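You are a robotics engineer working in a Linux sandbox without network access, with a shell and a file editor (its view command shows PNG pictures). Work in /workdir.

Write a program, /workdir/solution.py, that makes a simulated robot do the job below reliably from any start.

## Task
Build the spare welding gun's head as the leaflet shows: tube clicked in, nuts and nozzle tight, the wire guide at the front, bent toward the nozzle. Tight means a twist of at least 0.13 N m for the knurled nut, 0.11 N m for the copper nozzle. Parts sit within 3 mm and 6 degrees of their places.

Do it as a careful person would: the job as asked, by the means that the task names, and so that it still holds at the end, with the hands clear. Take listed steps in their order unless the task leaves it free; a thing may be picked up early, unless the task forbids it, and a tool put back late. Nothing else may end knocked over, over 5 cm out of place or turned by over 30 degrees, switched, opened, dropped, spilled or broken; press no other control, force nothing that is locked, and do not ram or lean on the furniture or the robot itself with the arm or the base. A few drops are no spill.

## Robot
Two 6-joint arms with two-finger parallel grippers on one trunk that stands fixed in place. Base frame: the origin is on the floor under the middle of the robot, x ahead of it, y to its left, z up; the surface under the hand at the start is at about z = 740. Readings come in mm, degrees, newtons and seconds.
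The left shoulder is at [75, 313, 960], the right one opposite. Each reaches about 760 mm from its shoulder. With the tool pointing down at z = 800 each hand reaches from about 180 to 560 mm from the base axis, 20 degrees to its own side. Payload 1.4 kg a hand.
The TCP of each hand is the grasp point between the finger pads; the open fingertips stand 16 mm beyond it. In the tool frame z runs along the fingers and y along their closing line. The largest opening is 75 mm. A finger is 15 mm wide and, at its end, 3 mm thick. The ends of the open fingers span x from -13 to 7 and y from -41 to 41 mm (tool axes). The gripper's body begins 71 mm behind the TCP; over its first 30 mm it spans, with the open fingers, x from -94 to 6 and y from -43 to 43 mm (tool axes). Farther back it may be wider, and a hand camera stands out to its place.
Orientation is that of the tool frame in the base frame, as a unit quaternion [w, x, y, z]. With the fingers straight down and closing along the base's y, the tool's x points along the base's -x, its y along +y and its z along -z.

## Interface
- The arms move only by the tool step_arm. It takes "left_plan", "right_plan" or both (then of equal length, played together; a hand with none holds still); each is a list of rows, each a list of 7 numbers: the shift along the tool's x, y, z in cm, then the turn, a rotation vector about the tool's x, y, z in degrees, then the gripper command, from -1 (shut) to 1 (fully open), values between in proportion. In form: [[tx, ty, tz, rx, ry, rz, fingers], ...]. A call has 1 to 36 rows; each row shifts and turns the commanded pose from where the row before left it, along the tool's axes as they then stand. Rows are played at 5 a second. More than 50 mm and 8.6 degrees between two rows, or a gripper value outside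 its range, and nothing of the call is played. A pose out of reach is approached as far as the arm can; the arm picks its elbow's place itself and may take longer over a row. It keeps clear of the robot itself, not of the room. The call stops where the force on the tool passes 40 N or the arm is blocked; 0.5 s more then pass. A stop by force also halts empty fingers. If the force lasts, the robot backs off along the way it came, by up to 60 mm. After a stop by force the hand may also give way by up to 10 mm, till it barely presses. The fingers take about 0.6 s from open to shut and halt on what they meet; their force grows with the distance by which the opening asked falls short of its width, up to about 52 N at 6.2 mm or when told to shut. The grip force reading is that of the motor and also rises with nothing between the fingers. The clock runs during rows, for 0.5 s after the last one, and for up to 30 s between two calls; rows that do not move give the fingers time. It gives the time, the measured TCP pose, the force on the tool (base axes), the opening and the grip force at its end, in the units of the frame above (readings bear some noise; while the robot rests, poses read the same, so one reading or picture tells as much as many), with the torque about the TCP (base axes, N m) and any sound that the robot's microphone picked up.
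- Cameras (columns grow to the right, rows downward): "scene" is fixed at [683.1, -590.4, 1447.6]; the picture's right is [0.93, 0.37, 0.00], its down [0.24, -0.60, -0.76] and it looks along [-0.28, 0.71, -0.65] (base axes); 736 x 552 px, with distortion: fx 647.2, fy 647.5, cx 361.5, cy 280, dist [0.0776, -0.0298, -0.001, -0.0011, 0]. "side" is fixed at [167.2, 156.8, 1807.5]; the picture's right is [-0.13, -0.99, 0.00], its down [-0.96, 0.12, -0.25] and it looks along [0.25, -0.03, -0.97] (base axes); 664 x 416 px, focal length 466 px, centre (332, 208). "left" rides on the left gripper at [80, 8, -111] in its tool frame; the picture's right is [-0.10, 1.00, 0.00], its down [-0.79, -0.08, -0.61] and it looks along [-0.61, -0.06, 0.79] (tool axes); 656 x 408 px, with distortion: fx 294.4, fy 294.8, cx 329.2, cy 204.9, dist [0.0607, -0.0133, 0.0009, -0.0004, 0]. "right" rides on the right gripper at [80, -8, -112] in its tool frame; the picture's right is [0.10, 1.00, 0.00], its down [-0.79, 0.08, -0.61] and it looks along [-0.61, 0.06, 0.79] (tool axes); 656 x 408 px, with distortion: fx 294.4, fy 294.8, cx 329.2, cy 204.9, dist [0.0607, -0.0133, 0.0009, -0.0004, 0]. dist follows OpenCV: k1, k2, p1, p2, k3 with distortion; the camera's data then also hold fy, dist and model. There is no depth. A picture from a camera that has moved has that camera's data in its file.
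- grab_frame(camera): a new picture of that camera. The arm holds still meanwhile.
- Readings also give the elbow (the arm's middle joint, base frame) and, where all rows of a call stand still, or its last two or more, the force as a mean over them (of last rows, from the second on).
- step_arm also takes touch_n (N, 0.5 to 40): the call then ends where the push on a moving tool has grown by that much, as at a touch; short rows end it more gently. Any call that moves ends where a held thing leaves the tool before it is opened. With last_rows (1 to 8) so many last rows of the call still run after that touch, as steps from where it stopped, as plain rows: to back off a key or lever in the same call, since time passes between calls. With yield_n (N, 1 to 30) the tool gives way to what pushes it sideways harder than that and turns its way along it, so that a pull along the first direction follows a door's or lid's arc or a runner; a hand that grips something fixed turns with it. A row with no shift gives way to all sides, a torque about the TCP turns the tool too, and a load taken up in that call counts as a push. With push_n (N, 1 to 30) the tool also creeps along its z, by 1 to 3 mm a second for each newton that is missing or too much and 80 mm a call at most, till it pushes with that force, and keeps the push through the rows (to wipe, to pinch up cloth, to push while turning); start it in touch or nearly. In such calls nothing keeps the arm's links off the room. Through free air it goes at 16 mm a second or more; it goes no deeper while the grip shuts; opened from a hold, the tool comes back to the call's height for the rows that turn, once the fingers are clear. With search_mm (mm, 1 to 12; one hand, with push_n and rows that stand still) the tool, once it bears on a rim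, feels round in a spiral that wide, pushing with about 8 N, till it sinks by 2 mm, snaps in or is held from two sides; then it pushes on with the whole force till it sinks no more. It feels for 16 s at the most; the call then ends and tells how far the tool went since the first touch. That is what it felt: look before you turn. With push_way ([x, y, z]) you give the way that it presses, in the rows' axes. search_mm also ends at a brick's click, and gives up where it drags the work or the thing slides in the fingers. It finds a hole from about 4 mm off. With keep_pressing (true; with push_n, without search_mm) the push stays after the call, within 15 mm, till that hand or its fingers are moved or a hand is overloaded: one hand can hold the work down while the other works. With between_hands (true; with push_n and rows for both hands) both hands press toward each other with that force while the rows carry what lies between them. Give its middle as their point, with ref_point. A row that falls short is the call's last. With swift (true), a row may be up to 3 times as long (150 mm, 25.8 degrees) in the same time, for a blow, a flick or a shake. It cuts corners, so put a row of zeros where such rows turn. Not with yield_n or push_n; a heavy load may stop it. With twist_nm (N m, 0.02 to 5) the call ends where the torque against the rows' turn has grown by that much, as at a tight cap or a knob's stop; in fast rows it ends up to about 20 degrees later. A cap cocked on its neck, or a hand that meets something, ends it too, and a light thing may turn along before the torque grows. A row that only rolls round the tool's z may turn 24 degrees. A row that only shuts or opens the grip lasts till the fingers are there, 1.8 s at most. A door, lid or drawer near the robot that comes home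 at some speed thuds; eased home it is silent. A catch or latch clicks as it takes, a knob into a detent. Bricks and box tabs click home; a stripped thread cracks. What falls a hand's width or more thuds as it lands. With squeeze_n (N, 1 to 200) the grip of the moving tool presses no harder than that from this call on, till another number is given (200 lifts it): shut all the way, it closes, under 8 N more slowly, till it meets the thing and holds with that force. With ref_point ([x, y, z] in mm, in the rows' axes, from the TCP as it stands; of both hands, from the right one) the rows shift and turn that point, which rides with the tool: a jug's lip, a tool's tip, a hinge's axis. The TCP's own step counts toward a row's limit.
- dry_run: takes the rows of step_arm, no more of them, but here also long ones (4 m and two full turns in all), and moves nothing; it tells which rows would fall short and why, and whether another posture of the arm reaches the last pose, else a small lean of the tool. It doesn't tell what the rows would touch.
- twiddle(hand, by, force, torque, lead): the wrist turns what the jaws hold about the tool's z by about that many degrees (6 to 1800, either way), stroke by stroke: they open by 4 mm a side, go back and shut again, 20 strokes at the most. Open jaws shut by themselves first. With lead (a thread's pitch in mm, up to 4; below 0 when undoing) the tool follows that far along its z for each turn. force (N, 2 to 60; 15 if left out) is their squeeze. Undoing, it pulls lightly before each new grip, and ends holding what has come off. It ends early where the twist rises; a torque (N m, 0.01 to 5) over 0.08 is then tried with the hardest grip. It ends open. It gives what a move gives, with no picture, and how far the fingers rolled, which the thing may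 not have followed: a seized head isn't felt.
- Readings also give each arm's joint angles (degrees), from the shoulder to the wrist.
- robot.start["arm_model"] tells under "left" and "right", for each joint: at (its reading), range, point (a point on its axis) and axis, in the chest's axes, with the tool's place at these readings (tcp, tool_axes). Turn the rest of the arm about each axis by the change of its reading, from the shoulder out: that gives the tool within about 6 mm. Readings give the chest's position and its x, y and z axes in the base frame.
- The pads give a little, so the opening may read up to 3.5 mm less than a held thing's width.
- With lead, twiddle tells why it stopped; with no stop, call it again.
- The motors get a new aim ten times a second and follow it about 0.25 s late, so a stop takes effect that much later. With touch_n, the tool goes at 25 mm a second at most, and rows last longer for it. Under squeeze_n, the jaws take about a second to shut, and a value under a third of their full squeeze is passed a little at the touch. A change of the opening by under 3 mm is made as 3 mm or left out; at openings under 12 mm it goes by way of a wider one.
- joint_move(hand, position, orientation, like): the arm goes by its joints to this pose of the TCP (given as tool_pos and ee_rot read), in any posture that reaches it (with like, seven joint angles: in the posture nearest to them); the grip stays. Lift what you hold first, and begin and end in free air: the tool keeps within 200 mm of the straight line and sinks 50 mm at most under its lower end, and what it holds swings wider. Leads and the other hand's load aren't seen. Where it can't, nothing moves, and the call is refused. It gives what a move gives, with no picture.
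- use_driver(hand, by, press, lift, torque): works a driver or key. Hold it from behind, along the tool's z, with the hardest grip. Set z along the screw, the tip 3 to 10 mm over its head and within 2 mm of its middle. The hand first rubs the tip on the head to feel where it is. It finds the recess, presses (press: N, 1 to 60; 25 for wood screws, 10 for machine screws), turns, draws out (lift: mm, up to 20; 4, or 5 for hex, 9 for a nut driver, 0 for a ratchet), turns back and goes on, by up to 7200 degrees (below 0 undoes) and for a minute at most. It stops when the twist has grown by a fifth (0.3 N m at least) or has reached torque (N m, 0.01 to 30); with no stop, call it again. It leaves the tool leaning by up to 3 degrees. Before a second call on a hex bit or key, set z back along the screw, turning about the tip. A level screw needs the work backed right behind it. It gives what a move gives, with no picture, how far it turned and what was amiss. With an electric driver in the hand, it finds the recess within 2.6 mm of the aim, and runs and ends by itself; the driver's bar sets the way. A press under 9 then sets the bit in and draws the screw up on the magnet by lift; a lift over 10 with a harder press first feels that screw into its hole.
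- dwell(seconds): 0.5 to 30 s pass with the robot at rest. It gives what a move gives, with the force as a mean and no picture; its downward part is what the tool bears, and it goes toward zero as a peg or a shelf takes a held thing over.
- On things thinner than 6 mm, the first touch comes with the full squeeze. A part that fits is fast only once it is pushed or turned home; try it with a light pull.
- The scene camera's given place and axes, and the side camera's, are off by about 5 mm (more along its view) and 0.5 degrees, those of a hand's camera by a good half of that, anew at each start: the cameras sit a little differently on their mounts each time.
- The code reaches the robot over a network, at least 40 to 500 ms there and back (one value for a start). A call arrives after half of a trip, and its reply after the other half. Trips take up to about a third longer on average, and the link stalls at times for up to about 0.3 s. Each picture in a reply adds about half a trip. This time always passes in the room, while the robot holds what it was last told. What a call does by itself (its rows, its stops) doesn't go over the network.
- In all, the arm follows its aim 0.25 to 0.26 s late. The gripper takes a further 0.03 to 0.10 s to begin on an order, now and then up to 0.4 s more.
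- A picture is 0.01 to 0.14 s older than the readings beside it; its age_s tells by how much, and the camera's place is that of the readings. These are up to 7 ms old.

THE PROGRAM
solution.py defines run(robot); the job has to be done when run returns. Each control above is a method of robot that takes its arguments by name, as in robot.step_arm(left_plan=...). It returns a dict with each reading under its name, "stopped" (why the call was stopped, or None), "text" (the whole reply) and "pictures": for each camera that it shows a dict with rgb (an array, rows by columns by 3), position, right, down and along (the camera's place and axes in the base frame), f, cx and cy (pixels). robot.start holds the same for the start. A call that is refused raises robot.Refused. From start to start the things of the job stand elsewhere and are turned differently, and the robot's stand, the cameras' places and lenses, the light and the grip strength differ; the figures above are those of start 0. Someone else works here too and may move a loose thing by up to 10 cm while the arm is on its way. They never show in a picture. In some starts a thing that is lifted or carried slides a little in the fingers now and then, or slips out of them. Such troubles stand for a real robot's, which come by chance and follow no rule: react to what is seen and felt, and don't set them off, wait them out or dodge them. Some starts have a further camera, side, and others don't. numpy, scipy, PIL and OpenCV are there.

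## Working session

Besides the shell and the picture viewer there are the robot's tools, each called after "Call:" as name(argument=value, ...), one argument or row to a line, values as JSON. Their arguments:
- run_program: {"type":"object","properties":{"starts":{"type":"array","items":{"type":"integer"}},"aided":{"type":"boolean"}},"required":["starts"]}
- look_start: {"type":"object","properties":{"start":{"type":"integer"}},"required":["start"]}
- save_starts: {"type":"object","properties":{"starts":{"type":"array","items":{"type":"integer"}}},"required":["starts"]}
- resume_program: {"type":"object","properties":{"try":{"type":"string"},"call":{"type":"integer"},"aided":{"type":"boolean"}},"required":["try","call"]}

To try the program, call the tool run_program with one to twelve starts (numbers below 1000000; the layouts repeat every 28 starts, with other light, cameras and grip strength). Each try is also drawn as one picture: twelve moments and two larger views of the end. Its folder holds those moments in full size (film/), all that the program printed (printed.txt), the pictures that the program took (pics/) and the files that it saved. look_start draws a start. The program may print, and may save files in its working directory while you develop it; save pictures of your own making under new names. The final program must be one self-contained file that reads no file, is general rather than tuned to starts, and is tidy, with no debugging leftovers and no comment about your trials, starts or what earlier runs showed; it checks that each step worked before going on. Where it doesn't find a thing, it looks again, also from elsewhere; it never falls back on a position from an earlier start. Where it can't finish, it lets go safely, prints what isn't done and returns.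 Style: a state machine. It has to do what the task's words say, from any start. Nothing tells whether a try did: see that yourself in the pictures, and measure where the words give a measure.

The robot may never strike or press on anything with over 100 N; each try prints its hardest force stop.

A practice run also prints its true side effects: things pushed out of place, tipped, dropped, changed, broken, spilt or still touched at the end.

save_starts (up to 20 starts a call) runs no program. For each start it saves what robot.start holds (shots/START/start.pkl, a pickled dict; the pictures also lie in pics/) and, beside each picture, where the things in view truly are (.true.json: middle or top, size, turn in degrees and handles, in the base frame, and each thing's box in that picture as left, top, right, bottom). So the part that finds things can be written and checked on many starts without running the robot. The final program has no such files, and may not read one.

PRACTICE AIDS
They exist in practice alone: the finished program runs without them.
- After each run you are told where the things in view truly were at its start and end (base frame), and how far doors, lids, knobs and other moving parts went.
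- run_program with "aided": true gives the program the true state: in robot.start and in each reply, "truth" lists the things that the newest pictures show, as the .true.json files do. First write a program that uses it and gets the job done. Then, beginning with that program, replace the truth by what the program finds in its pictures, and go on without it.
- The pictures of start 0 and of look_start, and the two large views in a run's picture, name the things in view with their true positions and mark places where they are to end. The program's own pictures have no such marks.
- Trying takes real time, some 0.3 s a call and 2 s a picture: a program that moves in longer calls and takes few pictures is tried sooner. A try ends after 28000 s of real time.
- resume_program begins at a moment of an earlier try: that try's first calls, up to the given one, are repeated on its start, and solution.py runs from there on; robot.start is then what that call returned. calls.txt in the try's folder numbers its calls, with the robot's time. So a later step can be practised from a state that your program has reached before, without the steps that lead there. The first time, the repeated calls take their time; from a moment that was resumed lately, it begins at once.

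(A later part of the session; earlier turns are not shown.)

```bash
cd /workdir; cat src/e_motion.py src/f_parts.py
```

```text
# ---------------------------------------------------------------------------------------------
# Moving the arms
# ---------------------------------------------------------------------------------------------

CAMERA_BODY, WRIST_BODY, FOREARM_BODY, PLATFORM = camera_shape(), wrist_shape(), forearm_shape(), platform_shape()
PARKED = np.array([-20.0, -12.0, 100.0, 65.0, 90.0, 0.0])
STANDOFF = 40.0
STIFFNESS = np.array([80, 80, 80, 10, 10, 10]) * 1000 * RAD ** 2
TRUNK = np.array([(x, y, z) for x, z in ((170, 830), (170, 873), (110, 873)) for y in range(-430, 431, 20)]
                 + [(*apply(arm_foot(hand) @ turn(2, a), 70 * EX)[:2], z)
                    for hand in HANDS for a in range(-90, 91, 18) for z in range(890, 1000, 25)])


class Trouble(Exception):
    """A step did not work."""


def backed_off(tool, upward, distance=STANDOFF):
    """The open hand comes and goes along its fingers or, where that is blocked, from above."""
    return shift(z=distance) @ tool if upward else tool @ shift(z=-distance)


class Arm(ArmModel):
    """The motors lag behind their command, so both the command and the readings are kept."""

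    def __init__(self, hand, room):
        super().__init__(hand, room.belief, room.base)
        self.room, self.load, self.grip = room, None, None
        self.opening = self.told_opening = self.hold_gap = FULL_GAP
        self.read()
        self.command = self.aim = self.q

    def reading(self, name):
        return np.array(self.room.readings[f"{self.hand}_{name}"])

    def read(self):
        T = shift(*self.reading("tool_pos"))
        T[:3, :3] = Rotation.from_quat(np.roll(self.reading("ee_rot"), -1)).as_matrix()
        self.follow(joints_for(self.hand, inverse(arm_foot(self.hand)) @ T), float(self.reading("finger_gap")))

    def bodies(self, q, gap):
        poses = self.poses(q)
        bodies = self.gripper(poses[-1], gap) + [(CAMERA_BODY, poses[-1]), (WRIST_BODY, poses[3]), (FOREARM_BODY, poses[2])]
        return bodies + ([(self.load.shape, poses[-1] @ self.load.node.pose)] if self.load else [])

    def height(self, q, gap):
        return np.min([shape.height(poses) for shape, poses in self.bodies(q, gap)], 0)

    def clearance(self, q, gap, points, most):
        """For each row of joint angles, how far the arm and its load stay from the points."""
        return np.min([shape.clearance(poses, points, most) for shape, poses in self.bodies(q, gap)], 0)

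    def step(self, rows, command=None, **options):
        """Plays rows of shifts (mm) and turns, which end at command; gives the reason of a stop, if any."""
        grip, self.told_opening = 2 * self.opening / FULL_GAP - 1, self.opening
        plan = [[*map(float, np.array(row) * [0.1, 0.1, 0.1, 1, 1, 1]), float(grip)] for row in rows]
        reply = self.room.call("step_arm", **{f"{self.hand}_plan": plan}, **options)
        stopped = reply["stopped"] or ("out of reach" if "out of reach" in reply["text"] else None)
        if stopped or command is not None:
            self.command = self.aim = self.q if stopped else command
        if self.load and self.gap < self.hold_gap - min(5, self.hold_gap / 2):
            part = self.load
            self.unload()
            part.known = False
            raise Trouble(f"the {part.name} slipped out of the fingers")
        return stopped

    def take_on(self, part, grasp):
        """From now on the part rides with the tool, whose pose in the part's frame is grasp."""
        part.holder, self.load, self.hold_gap = self, part, self.gap
        part.node.pose = self.grip = inverse(grasp)

    def unload(self):
        part = self.load
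        self.belief.reset(part.node, part.pose, variances(2, 2, 2, 2, 2, 2))
        part.holder = self.load = None

    def still(self, rows=1, **options):
        return self.step(np.zeros((rows, 6)), **options)

    def shut(self, squeeze):
        self.opening = 0.0
        self.still(2, squeeze_n=squeeze)

    def play(self, path, pace=44.0, spin=7.8, **options):
        """Takes the command through these joint angles, by at most pace (mm) and spin (degrees) a row.
        A new opening of the jaws is made first."""
        knots = np.vstack([self.command, np.clip(path, *JOINT_RANGE.T)])
        dense = np.vstack([np.linspace(a, b, 12, endpoint=False) for a, b in zip(knots, knots[1:])] + [knots[-1:]])
        poses = links(self.hand, dense)[-1]
        moves = inverse(poses[:-1]) @ poses[1:]
        effort = np.maximum(norm(moves[:, :3, 3]) / pace, Rotation.from_matrix(moves[:, :3, :3]).magnitude() / RAD / spin)
        done = np.r_[0, np.cumsum(effort + 1e-9)]
        rates = np.ones(math.ceil(done[-1]))
        if len(rates) > 2:
            rates = np.r_[0.5, rates[1:], 0.7, 0.3]
        if self.opening != self.told_opening:
            rates = np.r_[0, rates]
        marks = np.r_[0, np.cumsum(rates)] / rates.sum() * done[-1]
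        stations = np.stack([np.interp(marks, done, column) for column in dense.T], 1)
        poses = links(self.hand, stations)[-1]
        rows = [untwist(move).round(6) for move in inverse(poses[:-1]) @ poses[1:]]
        for first in range(0, len(rows), 36):
            stopped = self.step(rows[first:first + 36], stations[min(first + 36, len(rows))], **options)
            if stopped:
                return stopped
        return None

    def line(self, start, goal):
        count = 2 + int(norm(goal[:3, 3] - start[:3, 3]) / 12)
        return self.joints(np.array([blend(start, goal, s) for s in np.linspace(0, 1, count)]))

    def glide(self, *goals, pace=15.0, gain=1.0, **options):
        """Moves straight through poses. The command keeps its lead over the last aim, and makes up for
        a share (gain) of what the tool has fallen short of that aim."""
        start = self.aim + gain * (self.q - self.aim)
        stations = (self.poses(start)[-1],) + goals
        path = np.vstack([self.line(a, b)[1:] for a, b in zip(stations, goals)])
        stopped = self.play(path + self.command - start, pace, **options)
        if not stopped:
            self.aim = path[-1]
        return stopped

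    def settle(self, goal, across, along, tries=5):
        """Corrects the command until the tool is within across (level) and along (upright) mm of a pose."""
        for attempt in range(tries + 1):
            miss = self.tool[:3, 3] - goal[:3, 3]
            tilt = norm(untwist(inverse(goal) @ self.tool)[3:])
            if norm(miss[:2]) < across and abs(miss[2]) < along and tilt < 1.0:
                return True
            if attempt < tries and self.glide(goal, gain=0.8):
                break
        return False

    def advance(self, goal, upward, slack, look):
        """Closes in on a pose in steps, since the joints lag evenly as long as they keep their way. Before the fingers
        pass the part, look() gives the pose anew, and the sideways error is brought under slack (mm)."""
        def station(distance):
            return backed_off(goal, upward, distance) @ shift(y=aside)

        def step_to(distance, gain=0.8):
            if self.glide(station(distance), pace=8, gain=gain):
                raise Trouble(f"the {self.hand} hand was stopped")
            return norm((self.tool - station(distance))[:3, 3]) < 6.5

        for aside in (0, 1.2, -1.2):
            step_to(30, 0 if aside else 0.8)
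            step_to(19)
            for _ in range(4):
                goal = look()
                if abs(untwist(inverse(station(19)) @ self.tool)[1]) < slack:
                    break
                step_to(19, 0.7)
            step_to(9)
            if step_to(4) and step_to(0):
                self.settle(goal, 2.5, 1.5, 2)
                return
        raise Trouble(f"something is in the way of the {self.hand} hand")

    def bear(self, point, force):
        """Adds to the force (N) with which a point of the load bears on something. The command leads
        by as much as the soft joints yield, so the hand keeps its place and its lean."""
        spots, aim = apply(self.poses(self.q + 0.01 * np.eye(7, 6))[-1], apply(inverse(self.tool), point)), self.aim
        lead = (spots[:6] - spots[6]) @ force / 0.01 / STIFFNESS
        stopped = self.play([self.command + lead], 14, 3)
        if not stopped:
            self.aim = aim
        return stopped

    def press(self, point, forces):
        """Bears down with each force in turn, until the load clicks, and eases off again."""
        rest, aim, clicks = self.command, self.aim, self.room.clicks
        for more in np.diff(forces, prepend=0):
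            if self.bear(point, -more * EZ) or self.room.clicks > clicks:
                break
        self.play([rest], 25, 5)
        self.aim = aim
        return self.room.clicks > clicks

    def resync(self):
        """Sets the command to where the tool is, if the robot lets it."""
        T = arm_foot(self.hand) @ links(self.hand, self.q)[-1]
        with contextlib.suppress(Trouble):
            self.room.call("joint_move", hand=self.hand, position=T[:3, 3].tolist(),
                           orientation=np.roll(Rotation.from_matrix(T[:3, :3]).as_quat(), 1).tolist(),
                           like=np.insert(self.q, 2, 0).tolist())
            self.command = self.aim = self.q

    def ways_up(self, q):
        """Ways to gain height, each with a cost: at the shoulder, perhaps after rising straight."""
        risen = self.joints(shift(z=45) @ self.poses(q)[-1])
        return [(lift + cost, [*knots, np.clip(knots[-1] + np.array([0, -1, 0, 0.8, 0, 0]) * lift, *JOINT_RANGE.T)])
                for cost, knots in [(0, [q])] + [(20, [q, risen])] * int(joint_room(risen) > 1) for lift in (0, 6, 13, 22, 33)]

    def route(self, goal):
        """The lowest way to these joint angles that stays clear of everything."""
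        points = self.room.obstacles()
        gap = self.gap if self.load else max(self.gap, self.opening)
        ways = [(a + b, up + down[::-1]) for a, up in self.ways_up(self.q) for b, down in self.ways_up(goal)]
        best = (-np.inf, None)
        for _, knots in sorted(ways, key=lambda way: way[0]):
            path = np.vstack([np.linspace(a, b, 2 + int(np.abs(b - a).max() / 2)) for a, b in zip(knots, knots[1:])])
            tips = self.poses(path)[-1][:, :3, 3]
            gaps = np.minimum(self.clearance(path, gap, points, 30), self.height(path, gap))
            wanted = np.minimum(gaps[0] + 0.2 * norm(tips - tips[0]), gaps[-1] + 0.2 * norm(tips - tips[-1])) - 2
            spare = np.mean([(gaps - np.minimum(wanted, enough)).min() for enough in (8, 25)])
            best = max(best, (spare, knots[1:]), key=lambda b: b[0])
            if (gaps >= np.minimum(wanted, 25)).all():
                return knots[1:]
        if best[0] < -9:
            raise Trouble(f"no clear way for the {self.hand} arm")
        return best[1]

    def travel(self, goal):
        """Only one arm is over the table at a time."""
        if goal is not PARKED:
            self.room.arms[1 - HANDS.index(self.hand)].park()
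        self.play(self.route(goal))
        if norm((self.tool - self.poses(goal)[-1])[:3, 3]) > 30:
            self.resync()
            raise Trouble(f"the {self.hand} arm did not get to its goal")

    def park(self):
        if np.abs(self.q - PARKED).max() > 5:
            self.travel(PARKED)


class Room:
    """The robot, its latest readings, and everything that is known about the things."""

    def __init__(self, robot):
        self.robot, self.readings = robot, dict(robot.start)
        self.belief = Belief()
        self.base = self.belief.add(shift(z=-TABLE_HEIGHT), variances(0.1, 0.1, 3, 0.1, 0.1, 0.1))
        self.arms = [Arm(hand, self) for hand in HANDS]
        self.things, self.clicks = [], 0

    def add(self, thing):
        thing.node = self.belief.add(np.eye(4), np.zeros((6, 6)))
        self.things.append(thing)
        return thing

    def call(self, name, **arguments):
        try:
            reply = getattr(self.robot, name)(**arguments)
        except self.robot.Refused as refusal:
            raise Trouble(f"{name} was refused: {refusal}") from refusal
        self.readings.update(reply)
        heard = reply["text"].partition("heard:")[2]
        self.clicks += "snap" in heard or "click" in heard
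        for arm in self.arms:
            arm.read()
        return reply

    def obstacles(self, without=None):
        bodies = [t for t in self.things if t.known and t.holder is None and t is not without]
        points = [apply(t.pose, np.vstack([t.shape.skin[0], t.shape.corners])) for t in bodies]
        return np.vstack([apply(self.base.pose, TRUNK)] + points)

    def screens(self, without):
        return [(t.shape, t.pose) for t in self.things if t.known and t is not without] + [(PLATFORM, self.base.pose)]

    def hidden(self, point, eyes, without=None):
        """From which eyes a point is hidden by something that isn't close to it."""
        ends = [(shape, apply(inverse(pose), eyes), apply(inverse(pose), point)) for shape, pose in self.screens(without)]
        return np.any([shape.hides(eyes, point, 8, 0) for shape, eyes, point in ends if shape.distance(point[None]) > 30], 0)

    def view(self, arm):
        reply = self.call("grab_frame", camera=arm.hand)
        return View(reply["pictures"][arm.hand], arm, self)


# ---------------------------------------------------------------------------------------------
# The parts, the ways to hold them, and the choice of hand and grasp
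# ---------------------------------------------------------------------------------------------

UPRIGHT, ON_SIDE, UPSIDE_DOWN = np.eye(4), turn(0, 90), turn(0, 180)
MOVE_COST = 9.0
TILTS, DEPTHS = [*range(-170, 30, 10), *range(24, 60, 4), *range(60, 181, 10)], (0, 4, 7, 10, 12, 14, 16)
SQUARE, SWINGING = [(0, 18), (0, 9)], [(0, 11)]
SKEWED = SQUARE + [(skew, 14 + 0.6 * abs(skew)) for skew in (-45, -36, -24, -12, 12, 24, 36, 45)]


class Grasps:
    """Ways to hold a part. Each has a frame on the part, the tool's pose in that frame, a width and a cost."""

    def __init__(self, ways):
        self.holds, self.hands, self.widths, self.costs = (np.array(column) for column in zip(*ways))

    def avoid(self, k):
        """Makes a grasp that has failed dearer, and those like it."""
        alike = self.hands[:, :3, 2] @ self.hands[k, :3, 2] > math.cos(13 * RAD)
        self.costs += (self.widths == self.widths[k]) * (3 + 3 * alike)


def carrying_grasps(holds):
    """A hold is a point of the part, the azimuths to come from, the width there and a cost."""
    grasps = Grasps([(shift(*point), tool_axes(azimuth, tilt) @ shift(x=2, z=-depth), width, cost + 0.25 * depth)
                     for point, azimuths, width, cost in holds for azimuth in azimuths for tilt in TILTS for depth in DEPTHS])
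    lifts = 2.2 - FINGERS[1].height(grasps.holds @ grasps.hands)
    lifts *= (lifts > 0) & (lifts < 5) & (norm(grasps.hands[:, :3, 3]) > 13)
    grasps.hands, grasps.costs = shift(z=lifts) @ grasps.hands, grasps.costs + 0.25 * lifts
    return grasps


def turning_grasps(height, width):
    """The fingers reach down to a height on a round part, with their lowest edge across its axis."""
    tilts = np.arange(-20, 91, 5)
    hands = tool_axes(0, tilts) @ shift(-FINGER_FRONT * np.minimum(tilts / 45, 1), 0, np.maximum(tilts - 45, 0) / 6 - FINGER_TIP)
    return Grasps([(shift(z=height), shift(z=-FINGERS[1].height(hand)) @ hand, width, 0) for hand in hands])


class Part(Thing):
    """The part goes to place, on its host, by sinking from rise mm above it; it looks the same when
    turned by period. Its first three rests are steady enough to plan with."""

    def __init__(self, name, kind, shape, rests, period, holds, host, place, rise):
        super().__init__(name, shape, [(shift(z=-shape.height(pose)) @ pose, p) for pose, p in rests])
        self.kind, self.host, self.place, self.rise = kind, host, place, rise
        self.turns, self.grasps = turn(2, np.arange(0, 360, period)), carrying_grasps(holds)
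        self.fast = self.loose_fit = kind in ("plate", "arm", "wire")

    @property
    def goal(self):
        """Its place, given where its host truly sits."""
        return self.place if self.host is None else self.host.pose @ inverse(self.host.place) @ self.place

    @property
    def over_head(self):
        return norm((self.pose - self.goal)[:2, 3]) < 40 and self.pose[2, 3] > SEAT - 10


def parts_in_order():
    """The leaflet's steps."""
    parts, level = [], SEAT
    for name, colour, height in (("collimator lens", "green", 12), ("focus lens", "blue", 12), ("seal frame", "dark", 9),
                                 ("cover glass", "red", 12), ("front plate", "grey", 12)):
        boss = name == "front plate"
        parts.append(Part(name, "plate", plate_shape(colour, height, boss),
                          [(UPRIGHT, 180), (ON_SIDE, 360 if boss else 180)] + [(UPSIDE_DOWN, 180)] * boss, 180,
                          [((x, y, height / 2), (azimuth,), width, cost) for x, y, azimuth, width, cost in
                           ((0, 0, 0, 40, 0), (-22, 0, 0, 40, 6), (0, 0, 90, 72, 9), (0, -11, 90, 72, 12))],
                          None, shift(z=level), STUD_TOP - level))
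        level += height
    front, socket = parts[-1], level - 6
    nuts = [Part("knurled nut", "nut", nut_shape(), [(UPRIGHT, 1), (ON_SIDE, 360), (UPSIDE_DOWN, 1)], 15,
                 [((0, 0, 15), (0,), 20, 0), ((0, 0, 19), (0,), 20, 1)], None, shift(x=x, z=level), STUD_TOP - level)
            for x in (-STUD_X, STUD_X)]
    tube = Part("scale tube", "tube", tube_shape(), [(ON_SIDE, 360), (UPRIGHT, 1)], 15,
                [((0, 0, 50), (0,), 15, 0)], front, shift(z=socket), 18)
    walls = [(apply(turn(2, side), (12, -2 * way, 9)), (side + 90 * way,), 3.5, 8) for side in (0, 90, 180) for way in (-1, 1)]
    guide = Part("guide arm", "arm", guide_arm_shape(), [(UPRIGHT, 360)], 360,
                 [((0, -30, 6), (90, 270), 17.7, 0), ((0, 0, 6), (90, 270), 27.5, 1), ((0, -15.7, 6), (0, 180), 58.9, 2)] + walls,
                 front, shift(z=level), 65)
    nozzle = Part("copper nozzle", "nozzle", nozzle_shape(), [(UPRIGHT, 1), (turn(0, 108), 360)], 15,
                  [((0, 0, 7), (0,), 22, 0)], tube, shift(z=socket + 63), 8)
    wire = Part("wire guide", "wire", wire_guide_shape(),
                [(pose, 360) for pose in (turn(1, 90), turn(1, -90), ON_SIDE, turn(0, -78.7), UPRIGHT)], 360,
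                [((0, 0, 32), (0, 90, 180, 270), 13, 0)], guide, shift(y=SOCKET_Y, z=socket), 18)
    return parts + nuts + [tube, guide, nozzle, wire]


class Reach:
    """What each grasp of a part costs one arm at one pose. There is a row for each turn of the part that looks
    the same and each style of the jaws: their skew, to which a flat part turns as they shut, and their extra opening.
    The slow test for room around the hand is made on demand."""

    def __init__(self, arm, part, grasps, pose, rise, styles, fitting=False):
        self.arm, self.part, self.pose, self.rise, self.widths = arm, part, pose, rise, grasps.widths
        self.turns = np.repeat(part.turns, len(styles), 0)
        skews, extras = np.tile(styles, (len(part.turns), 1)).T[..., None]
        self.tools = pose @ self.turns[:, None] @ grasps.holds @ turn(2, skews) @ grasps.hands
        self.openings = np.minimum(grasps.widths + extras, FULL_GAP)
        skews = np.broadcast_to(np.abs(skews), self.openings.shape)
        tilts = 180 - lean(self.tools)
        self.own = skews / 6 + 1.5 * (extras < 10) + (tilts / 32) ** 2 + fitting * 14 * ramp(tilts, 32, 52)
        self.costs, self.upward = np.full(tilts.shape, np.inf), np.zeros(tilts.shape, bool)
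        self.tested = False
        able = (FINGERS[1].height(self.tools) > 0) & (CAMERA_BODY.height(self.tools) > 0) & (tilts < 105)
        able &= (skews == 0) | (grasps.widths < 50)
        self.costs[able] = self.own[able] + self._cost(joint_room(arm.joints(self.tools[able], 1)), 12)

    @staticmethod
    def _cost(free, clear):
        """Grazing something is a last resort."""
        cost = 6 / np.maximum(clear, 0.8) + (clear < 0.8) * (35 - 10 * clear) + 50 / np.maximum(free, 3)
        return np.where((clear > -1.5) & (free > 3), cost, np.inf)

    def test(self):
        arm, able = self.arm, np.isfinite(self.costs)
        others = arm.room.obstacles(self.part)
        with_part = np.vstack([others, apply(self.pose, self.part.shape.skin[0])])

        def cost_at(moved, points, gaps=self.openings):
            q, gaps = arm.joints(moved(self.tools[able]), 1), np.broadcast_to(gaps, able.shape)[able]
            return self._cost(joint_room(q), np.minimum(arm.clearance(q, gaps, points, 12), 2 * arm.height(q, gaps) - 1.5))

        self.costs[able] = cost_at(lambda T: T, with_part)
        able = np.isfinite(self.costs)
        outs = np.array([np.maximum(*(cost_at(lambda T: backed_off(T, upward, d), with_part) for d in (18, STANDOFF))) + upward
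                         for upward in (False, True)])
        holding = [cost_at(lambda T: shift(z=z) @ T, others, self.widths) for z in (0, self.rise + 10)]
        eyes = apply(backed_off(self.tools[able], False), arm.mount.pose[:3, 3])
        blind = arm.room.hidden(apply(self.pose, self.part.shape.corners).mean(0), eyes, self.part)
        self.costs[able] = self.own[able] + 10 * blind + np.max([self.costs[able], outs.min(0), *holding], 0)
        self.upward[able] = outs.argmin(0)
        self.tested = True


class Move:
    """One arm takes a part by one grasp, and either sets it down at a stop or, with none, fits it."""

    def __init__(self, start, end, k, fitting):
        self.arm, self.part, grasps = start.arm, start.part, start.part.grasps
        first, second = start.costs[:, k].argmin(), end.costs[:, k].argmin()
        self.approach, self.opening = inverse(start.pose) @ start.tools[first, k], start.openings[first, k]
        self.grasp, self.width = start.turns[first] @ grasps.holds[k] @ grasps.hands[k], grasps.widths[k]
        self.index, self.lift, self.release = k, start.rise + 10, end.openings[second, k]
        self.in_upward, self.out_upward = start.upward[first, k], end.upward[second, k]
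        self.spin = end.turns[second] @ inverse(start.turns[first])
        self.stop = None if fitting else end.pose

    @property
    def goal(self):
        return (self.part.goal if self.stop is None else self.stop) @ self.spin


def cheapest_way(part, places):
    """Places hold a Reach for each arm; gives the cost and the moves from the first place to the last."""
    costs = np.array([[reach.costs.min(0) for reach in place] for place in places]).reshape(len(places), -1)
    own = np.tile(part.grasps.costs, len(HANDS)) + MOVE_COST
    togo, ways = np.r_[np.full(len(places) - 1, np.inf), 0], [[] for _ in places]
    for _ in range(3):
        ends = (costs + togo[:, None]).argmin(0)
        totals = costs + own + (costs + togo[:, None]).min(0)
        ways = [[(i, ends[k], *divmod(k, len(part.grasps.costs)))] + ways[ends[k]] if totals[i, k] < togo[i] else ways[i]
                for i, k in enumerate(totals.argmin(1))]
        togo = np.minimum(togo, totals.min(1))
    return togo[0], [(places[i][arm], places[j][arm], grasp) for i, j, arm, grasp in ways[0]]


def next_move(room, part, stops):
    """The first move of the best way to a part's place; a way by the table is sought if the direct one is poor."""
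    def place(*where):
        return [Reach(arm, part, part.grasps, *where) for arm in room.arms]

    flat, raised = part.kind in ("plate", "arm") and abs(part.pose[2, 2]) > 0.9, part.shape.height(part.pose) > 4
    places = [place(part.pose, 22 * raised, SKEWED if flat else SQUARE), place(part.goal, part.rise, SQUARE, True)]
    for poses in ([], stops):
        places[1:1] = [place(pose, 10, SQUARE[:1]) for pose in poses]
        while True:
            cost, way = cheapest_way(part, places)
            untested = {reach for move in way for reach in move[:2] if not reach.tested}
            if not untested:
                break
            for reach in untested:
                reach.test()
        if cost < 2 * MOVE_COST + 12:
            break
    if not way:
        raise Trouble(f"neither hand can take the {part.name}")
    return Move(*way[0], len(way) == 1)


def table_stops(room, part, ground, rests):
    """Poses in which a part may be set down: on free spots amid the points known to be table."""
    grid = np.mgrid[-400:400:15, -300:300:15].reshape(2, -1).T
    sides = ConvexHull(ground).equations
    grid = grid[(grid @ sides[:, :2].T + sides[:, 2]).max(1) < 0]
    gaps = cKDTree(room.obstacles(part)[:, :2]).query(grid)[0]
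    spots = {tuple(grid[(norm(grid - apply(room.base.pose, (370, y, 0))[:2]) + 5 * np.maximum(75 - gaps, 0)).argmin()])
             for y in (-170, 0, 170)}
    return [shift(*spot) @ turn(2, yaw) @ rest for spot in spots for rest, period in rests
            for yaw in np.arange(0, period, 20)]


def resting_place(room, arm, ground):
    """Where a held part can best be left on the table, however it lies in the hand."""
    part = arm.load
    poses = (np.array(table_stops(room, part, ground, part.rests))[:, None] @ part.turns).reshape(-1, 4, 4)
    sunk = np.maximum(1.5 - arm.height(arm.joints(poses @ inverse(part.node.pose), 1), arm.gap), 1.5) - 1.5
    poses = shift(z=sunk) @ poses
    q = arm.joints(poses @ inverse(part.node.pose), 1)
    free = np.minimum(joint_room(q), 2 * arm.clearance(q, arm.gap + 18, room.obstacles(), 10))
    return poses[(3 * sunk + 60 / np.maximum(free, 0.1)).argmin()]
```

```bash
cd /workdir; cat src/g_looking.py; cat dev/mock.py dev/rob.py
```

```text
# ---------------------------------------------------------------------------------------------
# Looking for things
# ---------------------------------------------------------------------------------------------

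SURVEY_SPOTS = ((470, 60), (420, 350), (640, 230), (330, 80))
SEARCH_SPOTS = [np.array([x, y, 0.0]) for x in (-400, -220, -40, 140, 320, 470) for y in (-190, -20, 150)]
WALL_SIDE = -470.0
SLOTS = {"tube": TUBE_IN_BLOCK, "wire": WIRE_IN_BLOCK}


def viewpoint(room, arm, target, distance, slant, swing=0.0):
    """Joint angles from which the camera sees a point ahead of the fingers, about as far and as slanted as asked."""
    far, tilt, aside = (a.ravel() for a in np.meshgrid(distance * np.array([0.85, 1, 1.15, 1.35, 1.6, 2]),
                                                       slant + np.arange(-20, 41, 10), swing + np.arange(-30, 31, 15)))
    axes = tool_axes(azimuth_of(target - arm.home) + aside, tilt - 19)
    tools = shift(*target) @ axes @ turn(1, -19) @ shift(z=-far) @ turn(1, 19) @ shift(*-arm.mount.pose[:3, 3])
    q = arm.joints(tools, 1)
    costs = np.abs(np.log(far / distance)) / 0.15 + np.abs(tilt - slant) / 10 + np.abs(aside - swing) / 15
    costs += 100 * (joint_room(q) < 4) + 100 * (tools[:, 2, 3] < 60) + 100 * (tools[:, 0, 3] < WALL_SIDE)
    costs += 100 * (arm.clearance(q, FULL_GAP, room.obstacles(), 40) < 30)
    costs += 10 * room.hidden(np.array(target), apply(tools, arm.mount.pose[:3, 3]))
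    if costs.min() >= 100:
        raise Trouble("no such viewpoint is in reach")
    return q[costs.argmin()]


class Lookout:
    """Finds the things and keeps their estimates fresh. Ground holds points known to be table."""

    def __init__(self, room):
        self.room = room
        self.gun = room.add(Thing("gun", gun_shape(), [(UPRIGHT, 360)]))
        self.leaflet = room.add(Thing("leaflet", leaflet_shape(), [(UPRIGHT, 360)]))
        self.block = room.add(Thing("block", block_shape(), [(UPRIGHT, 180)]))
        self.stand = room.add(Thing("stand", stand_shape(), [(UPRIGHT, 360)]))
        self.parts = [room.add(part) for part in parts_in_order()]
        self.gun.fitted = True
        self.ground = [(-60, -50), (-60, 50), (200, -50), (200, 50)]

    def look_from(self, arm, *aim):
        """A picture from a viewpoint, or None if the arm can't get there."""
        arm.opening = FULL_GAP
        try:
            arm.travel(viewpoint(self.room, arm, *aim))
        except Trouble:
            return None
        view = self.room.view(arm)
        view.measure_jaws()
        return view

    def table_spot(self, arm, x, y):
        return apply(self.room.base.pose, (x, SIDE[arm.hand] * y, TABLE_HEIGHT))

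    def nearest_arm(self, point):
        return min(self.room.arms, key=lambda arm: norm(arm.home - point))

    def find_gun(self, arm):
        room = self.room
        for k, spot in enumerate(SURVEY_SPOTS * 2):
            target = (0, 0, 40) if self.gun.known else self.table_spot(arm, *spot)
            view = self.look_from(arm, target, 450, 40, (0, 15, -15)[k % 3])
            found = view and view.find(self.gun, self.gun.rests, 0.35)
            if not found:
                continue
            if not self.gun.known:
                base = inverse(found[0]) @ room.base.pose
                about_gun = adjoint(inverse(base))
                room.belief.reset(room.base, base, about_gun @ variances(50, 50, 3, 0.1, 0.1, 12) @ about_gun.T)
            if view.measure(self.gun, found[1]):
                self.gun.known = True
                return view
        raise Trouble("the gun was not found")

    def put(self, thing, pose, slide, spin):
        self.room.belief.reset(thing.node, pose, on_table(pose, slide, spin))
        thing.known = True

    def locate(self, view, thing, rests):
        """Searches a picture for a thing on the table, and moves its estimate there."""
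        found = view.find(thing, rests)
        if found:
            self.put(thing, found[0], 30, 12)
            thing.known = view.measure(thing, found[1])
            self.ground.append(thing.pose[:2, 3].copy())
        return bool(found) and thing.known

    def measure_head(self, view):
        """Measures the gun and the parts on it; if few of them are where they should be, the arm is doubted."""
        showing = {thing: view.showing(thing) for thing in [self.gun] + self.parts if thing.fitted and thing.known}
        head = [thing for thing in sorted(showing, key=showing.get, reverse=True) if showing[thing] >= 25]
        missed = [thing for thing in head if not view.measure(thing)]
        if sum(map(showing.get, missed)) > 40 + 0.4 * sum(map(showing.get, head)):
            view.arm.doubt()
            for thing in missed:
                view.measure(thing, least=0.68)

    def refresh(self, view):
        """Measures all that a picture should show, and finds again what has been moved; gives the parts seen."""
        self.measure_head(view)
        seen = []
        for part in self.parts:
            showing = view.showing(part) if part.known and not part.holder and not part.fitted else 0
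            if showing >= 25 and view.measure(part, jolt=on_table(part.pose, 4, 6)):
                seen.append(part)
            elif showing > 40 and part.shape.height(part.pose) < 4:
                self.locate(view, part, [rest for rest in part.rests if rest[0][2, :3] @ part.pose[2, :3] > 0.9])
        return seen

    def search(self, view):
        """Looks in a picture for what is not known yet, lying as it would at first."""
        if not self.leaflet.known:
            pose = view.find_sheet(self.leaflet, LEAFLET_WIDTH)
            if pose is not None:
                self.put(self.leaflet, pose, 0, 0)
        if not self.block.known and self.locate(view, self.stand, self.stand.rests):
            self.stand.known = False
            self.put(self.block, self.stand.pose, 0, 0)
            for part in self.parts:
                if part.kind in SLOTS:
                    self.put(part, self.stand.pose @ shift(*SLOTS[part.kind]), 4, 5)
        for part in self.parts:
            if not part.known and part.kind not in SLOTS:
                self.locate(view, part, part.rests[:2 if part.kind == "nozzle" else 1])

    def survey(self, arm):
        """Sees the gun from several sides, which calibrates the arm, and the table on the arm's side."""
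        self.search(self.find_gun(arm))
        aims = [((0, 0, 60), *aim) for aim in ((300, 55, -35), (260, 75, 0), (300, 55, 35))]
        for aim in aims + [(self.table_spot(arm, *spot), 400, 30) for spot in SURVEY_SPOTS[1:3]]:
            view = self.look_from(arm, *aim)
            if view:
                self.refresh(view)
                self.search(view)

    def seek(self, part):
        """Looks for a part around the place where it was last, then all over the table."""
        last = part.pose[:3, 3] * [1, 1, 0]
        aims = [(self.nearest_arm(last), last, 300, 30, swing) for swing in (0, 35, -35)]
        aims += [(self.nearest_arm(spot), spot, 330, 25, 0) for spot in sorted(SEARCH_SPOTS, key=lambda s: norm(s - last))]
        in_block = [(shift(z=TUBE_IN_BLOCK[2]), part.rests[-1][1])] * (part.kind in SLOTS)
        part.known = False
        for aim in aims:
            view = self.look_from(*aim)
            if view:
                self.refresh(view)
                self.search(view)
                if part.known or self.locate(view, part, part.rests + in_block):
                    return
        raise Trouble(f"the {part.name} was not found")

    def glance(self, arm, part):
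        """Measures a part that lies just ahead of the open fingers; gives its pose."""
        view = self.room.view(arm)
        if arm.opening == FULL_GAP:
            view.measure_jaws()
        self.measure_head(view)
        view.measure(part, jolt=on_table(part.pose, 2, 3))
        return part.pose

    def sight(self, arm):
        """Measures the head as it is so far, and the part in the hand. All pictures of that part have the same
        errors, so each is weighed on its own against the grip, which is revised only after a slip."""
        view, part, belief = self.room.view(arm), arm.load, self.room.belief
        if part.host:
            belief.loosen(part.host.node, variances(0.2, 0.2, 0, 0, 0, 0.6))
        self.measure_head(view)
        last = part.node.pose
        belief.reset(part.node, arm.grip, in_hand(part, 1.7, 0.8, 0.6, 0.7))
        if not view.measure(part, least=0.48, jolt=in_hand(part, 5, 8)):
            part.node.pose = last
        if norm(untwist(inverse(arm.grip) @ part.node.pose).reshape(2, 3)).max() > 2:
            arm.grip = part.node.pose

    def inspect(self, arm, part):
        """Looks from several sides for a part that was let go over the head; the wire guide's lean shows in profile.
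        For each look that shows it, gives how far it is from its goal (mm, degrees)."""
        belief, doubt = self.room.belief, variances(0.8, 0.8, 1.4, 1, 1, 1)
        sideways = (90 - azimuth_of(part.goal[:3, 3] - arm.home)) % 180 - 90
        askew = (90, 180, 270) if part.kind == "wire" else ()
        for swing in np.array([0.8, 1, 0.6]) * sideways if part.kind == "wire" else (None, 0, 40, -40):
            belief.reset(part.node, part.goal, doubt)
            part.known = True
            view = self.room.view(arm) if swing is None else self.look_from(arm, part.goal[:3, 3], 200, 70, swing)
            if view:
                self.measure_head(view)
                poses = [*shift(z=np.arange(0, part.rise + 1, 4.5)) @ part.goal, *part.goal @ turn(2, askew)]
                belief.reset(part.node, view.likeliest(part, poses), doubt)
                if view.measure(part, least=0.64, jolt=variances(1.5, 1.5, 1, 4, 4, 3)):
                    yield untwist(inverse(part.goal) @ part.pose)
exec(open('/workdir/dev/lib.py').read())
os.chdir('/workdir/tmp'); exec(open('/workdir/dev/devtail.py').read().replace("open('trace.txt','w')","open(f'trace{sys.argv[1]}.txt','w')").replace('_register()\n\n','\n'))
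def checkpoint(*a): pass
def dump(): pass
class Mock:
    class Refused(Exception): pass
    def __init__(s,st):
        s.start=start(st); s.r={k:v for k,v in s.start.items() if k!='pictures'}; s.T={}; s.t=0; s.turned=0
        for h in HANDS:
            T=shift(*s.r[h+'_tool_pos']); T[:3,:3]=Rotation.from_quat(np.roll(s.r[h+'_ee_rot'],-1)).as_matrix(); s.T[h]=T
    def joint_move(s,**kw): return dict(s.r)
    def step_arm(s,**kw):
        h='left' if 'left_plan' in kw else 'right'; rows=np.array(kw[h+'_plan']); T=s.T[h]; stop=None; text=''; job=s.job
        assert 1<=len(rows)<=36 and (norm(rows[:,:3])<=5).all() and (norm(rows[:,3:6])<=8.6).all(), rows
        if 'twist_nm' in kw:
            s.turned+=1
            if s.turned>2: rows=rows[:1]; stop='the torque grew'
        elif not job.todo or job.part.kind not in TIGHT or job.arm.load: s.turned=0
        for r in rows: T=T@twist(r[:6]*[10,10,10,1,1,1])
        s.T[h]=T; s.t+=len(rows)*.2+.9; gap=(rows[-1,6]+1)/2*75
        if gap<1: gap=(job.move.width if s.state!='screw' else 20)-1
        s.r.update({h+'_tool_pos':T[:3,3],h+'_ee_rot':np.roll(Rotation.from_matrix(T[:3,:3]).as_quat(),1),h+'_finger_gap':gap,'t':s.t,'stopped':stop,'text':text})
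        return dict(s.r)
Room.view=lambda self,arm: DEV['views'].append(dict(fits=[]))
Lookout.glance=lambda self,arm,part: part.pose
Lookout.refresh=lambda self,v: self.parts
Lookout.measure_head=lambda self,v: None
Lookout.sight=lambda self,arm: True
def _insp(self,arm,part): part.node.pose=part.goal; yield np.zeros(6)
Lookout.inspect=_insp
Fitting.note=lambda *a: None
Arm.press=lambda self,p,f: True

for st in map(int,sys.argv[1:]):
    m=Mock(st); job=m.job=true_job(st,m); say('=====',st)
    def until(job,name): m.state=name; return False
    import io,contextlib
    b=io.StringIO()
    with contextlib.redirect_stdout(b): drive(job,job.next_part,until)
    print(st,[l for l in b.getvalue().split('\n') if l and 'is in its place' not in l],flush=True)
# planner robustness with random arm flaws: first five parts + others from their start places
exec(open('/workdir/dev/lib.py').read())
rng=np.random.default_rng(int(sys.argv[1]))
_cw=cheapest_way; last={}
def cheapest_way(p,pl):
    r=_cw(p,pl); last['c']=r[0]; last['n']=len(r[1]); return r
for st in map(int,sys.argv[2:]):
    job=true_job(st); room=job.room; out=[]
    for arm in room.arms:
        arm.flaws[1].pose=turn(1,.8); arm.foot.pose=arm.foot.pose@turn(1,-.8); arm.flaws[3].pose=turn(1,rng.uniform(-5.5,3)); arm.flaws[5].pose=turn(2,rng.uniform(-6,6)); arm.flaws[4].pose=turn(0,rng.normal()*1.2)
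    job.lookout.put(job.lookout.leaflet,shift(40,max(225,job.lookout.leaflet.pose[1,3])),0,0) if st in(1,) else None
    for part in job.lookout.parts:
        t=time.time()
        try:
            m=next_move(room,part,table_stops(room,part,job.lookout.ground)); s=f"{last['c']:.0f}/{last['n']}w{m.width:.0f}"
        except Trouble: s='FAIL'
        if part.kind in TIGHT:
            part.node.pose=part.goal
            try: sc=Screwing(room,part); s+=f"a{sc.arc:.0f}"
            except Trouble: s+='NOSCREW'
        part.node.pose=part.goal; part.fitted=True; out.append(s)
    print(st,[round(untwist(a.flaws[3].pose)[4]) for a in room.arms],' '.join(out),flush=True)
```

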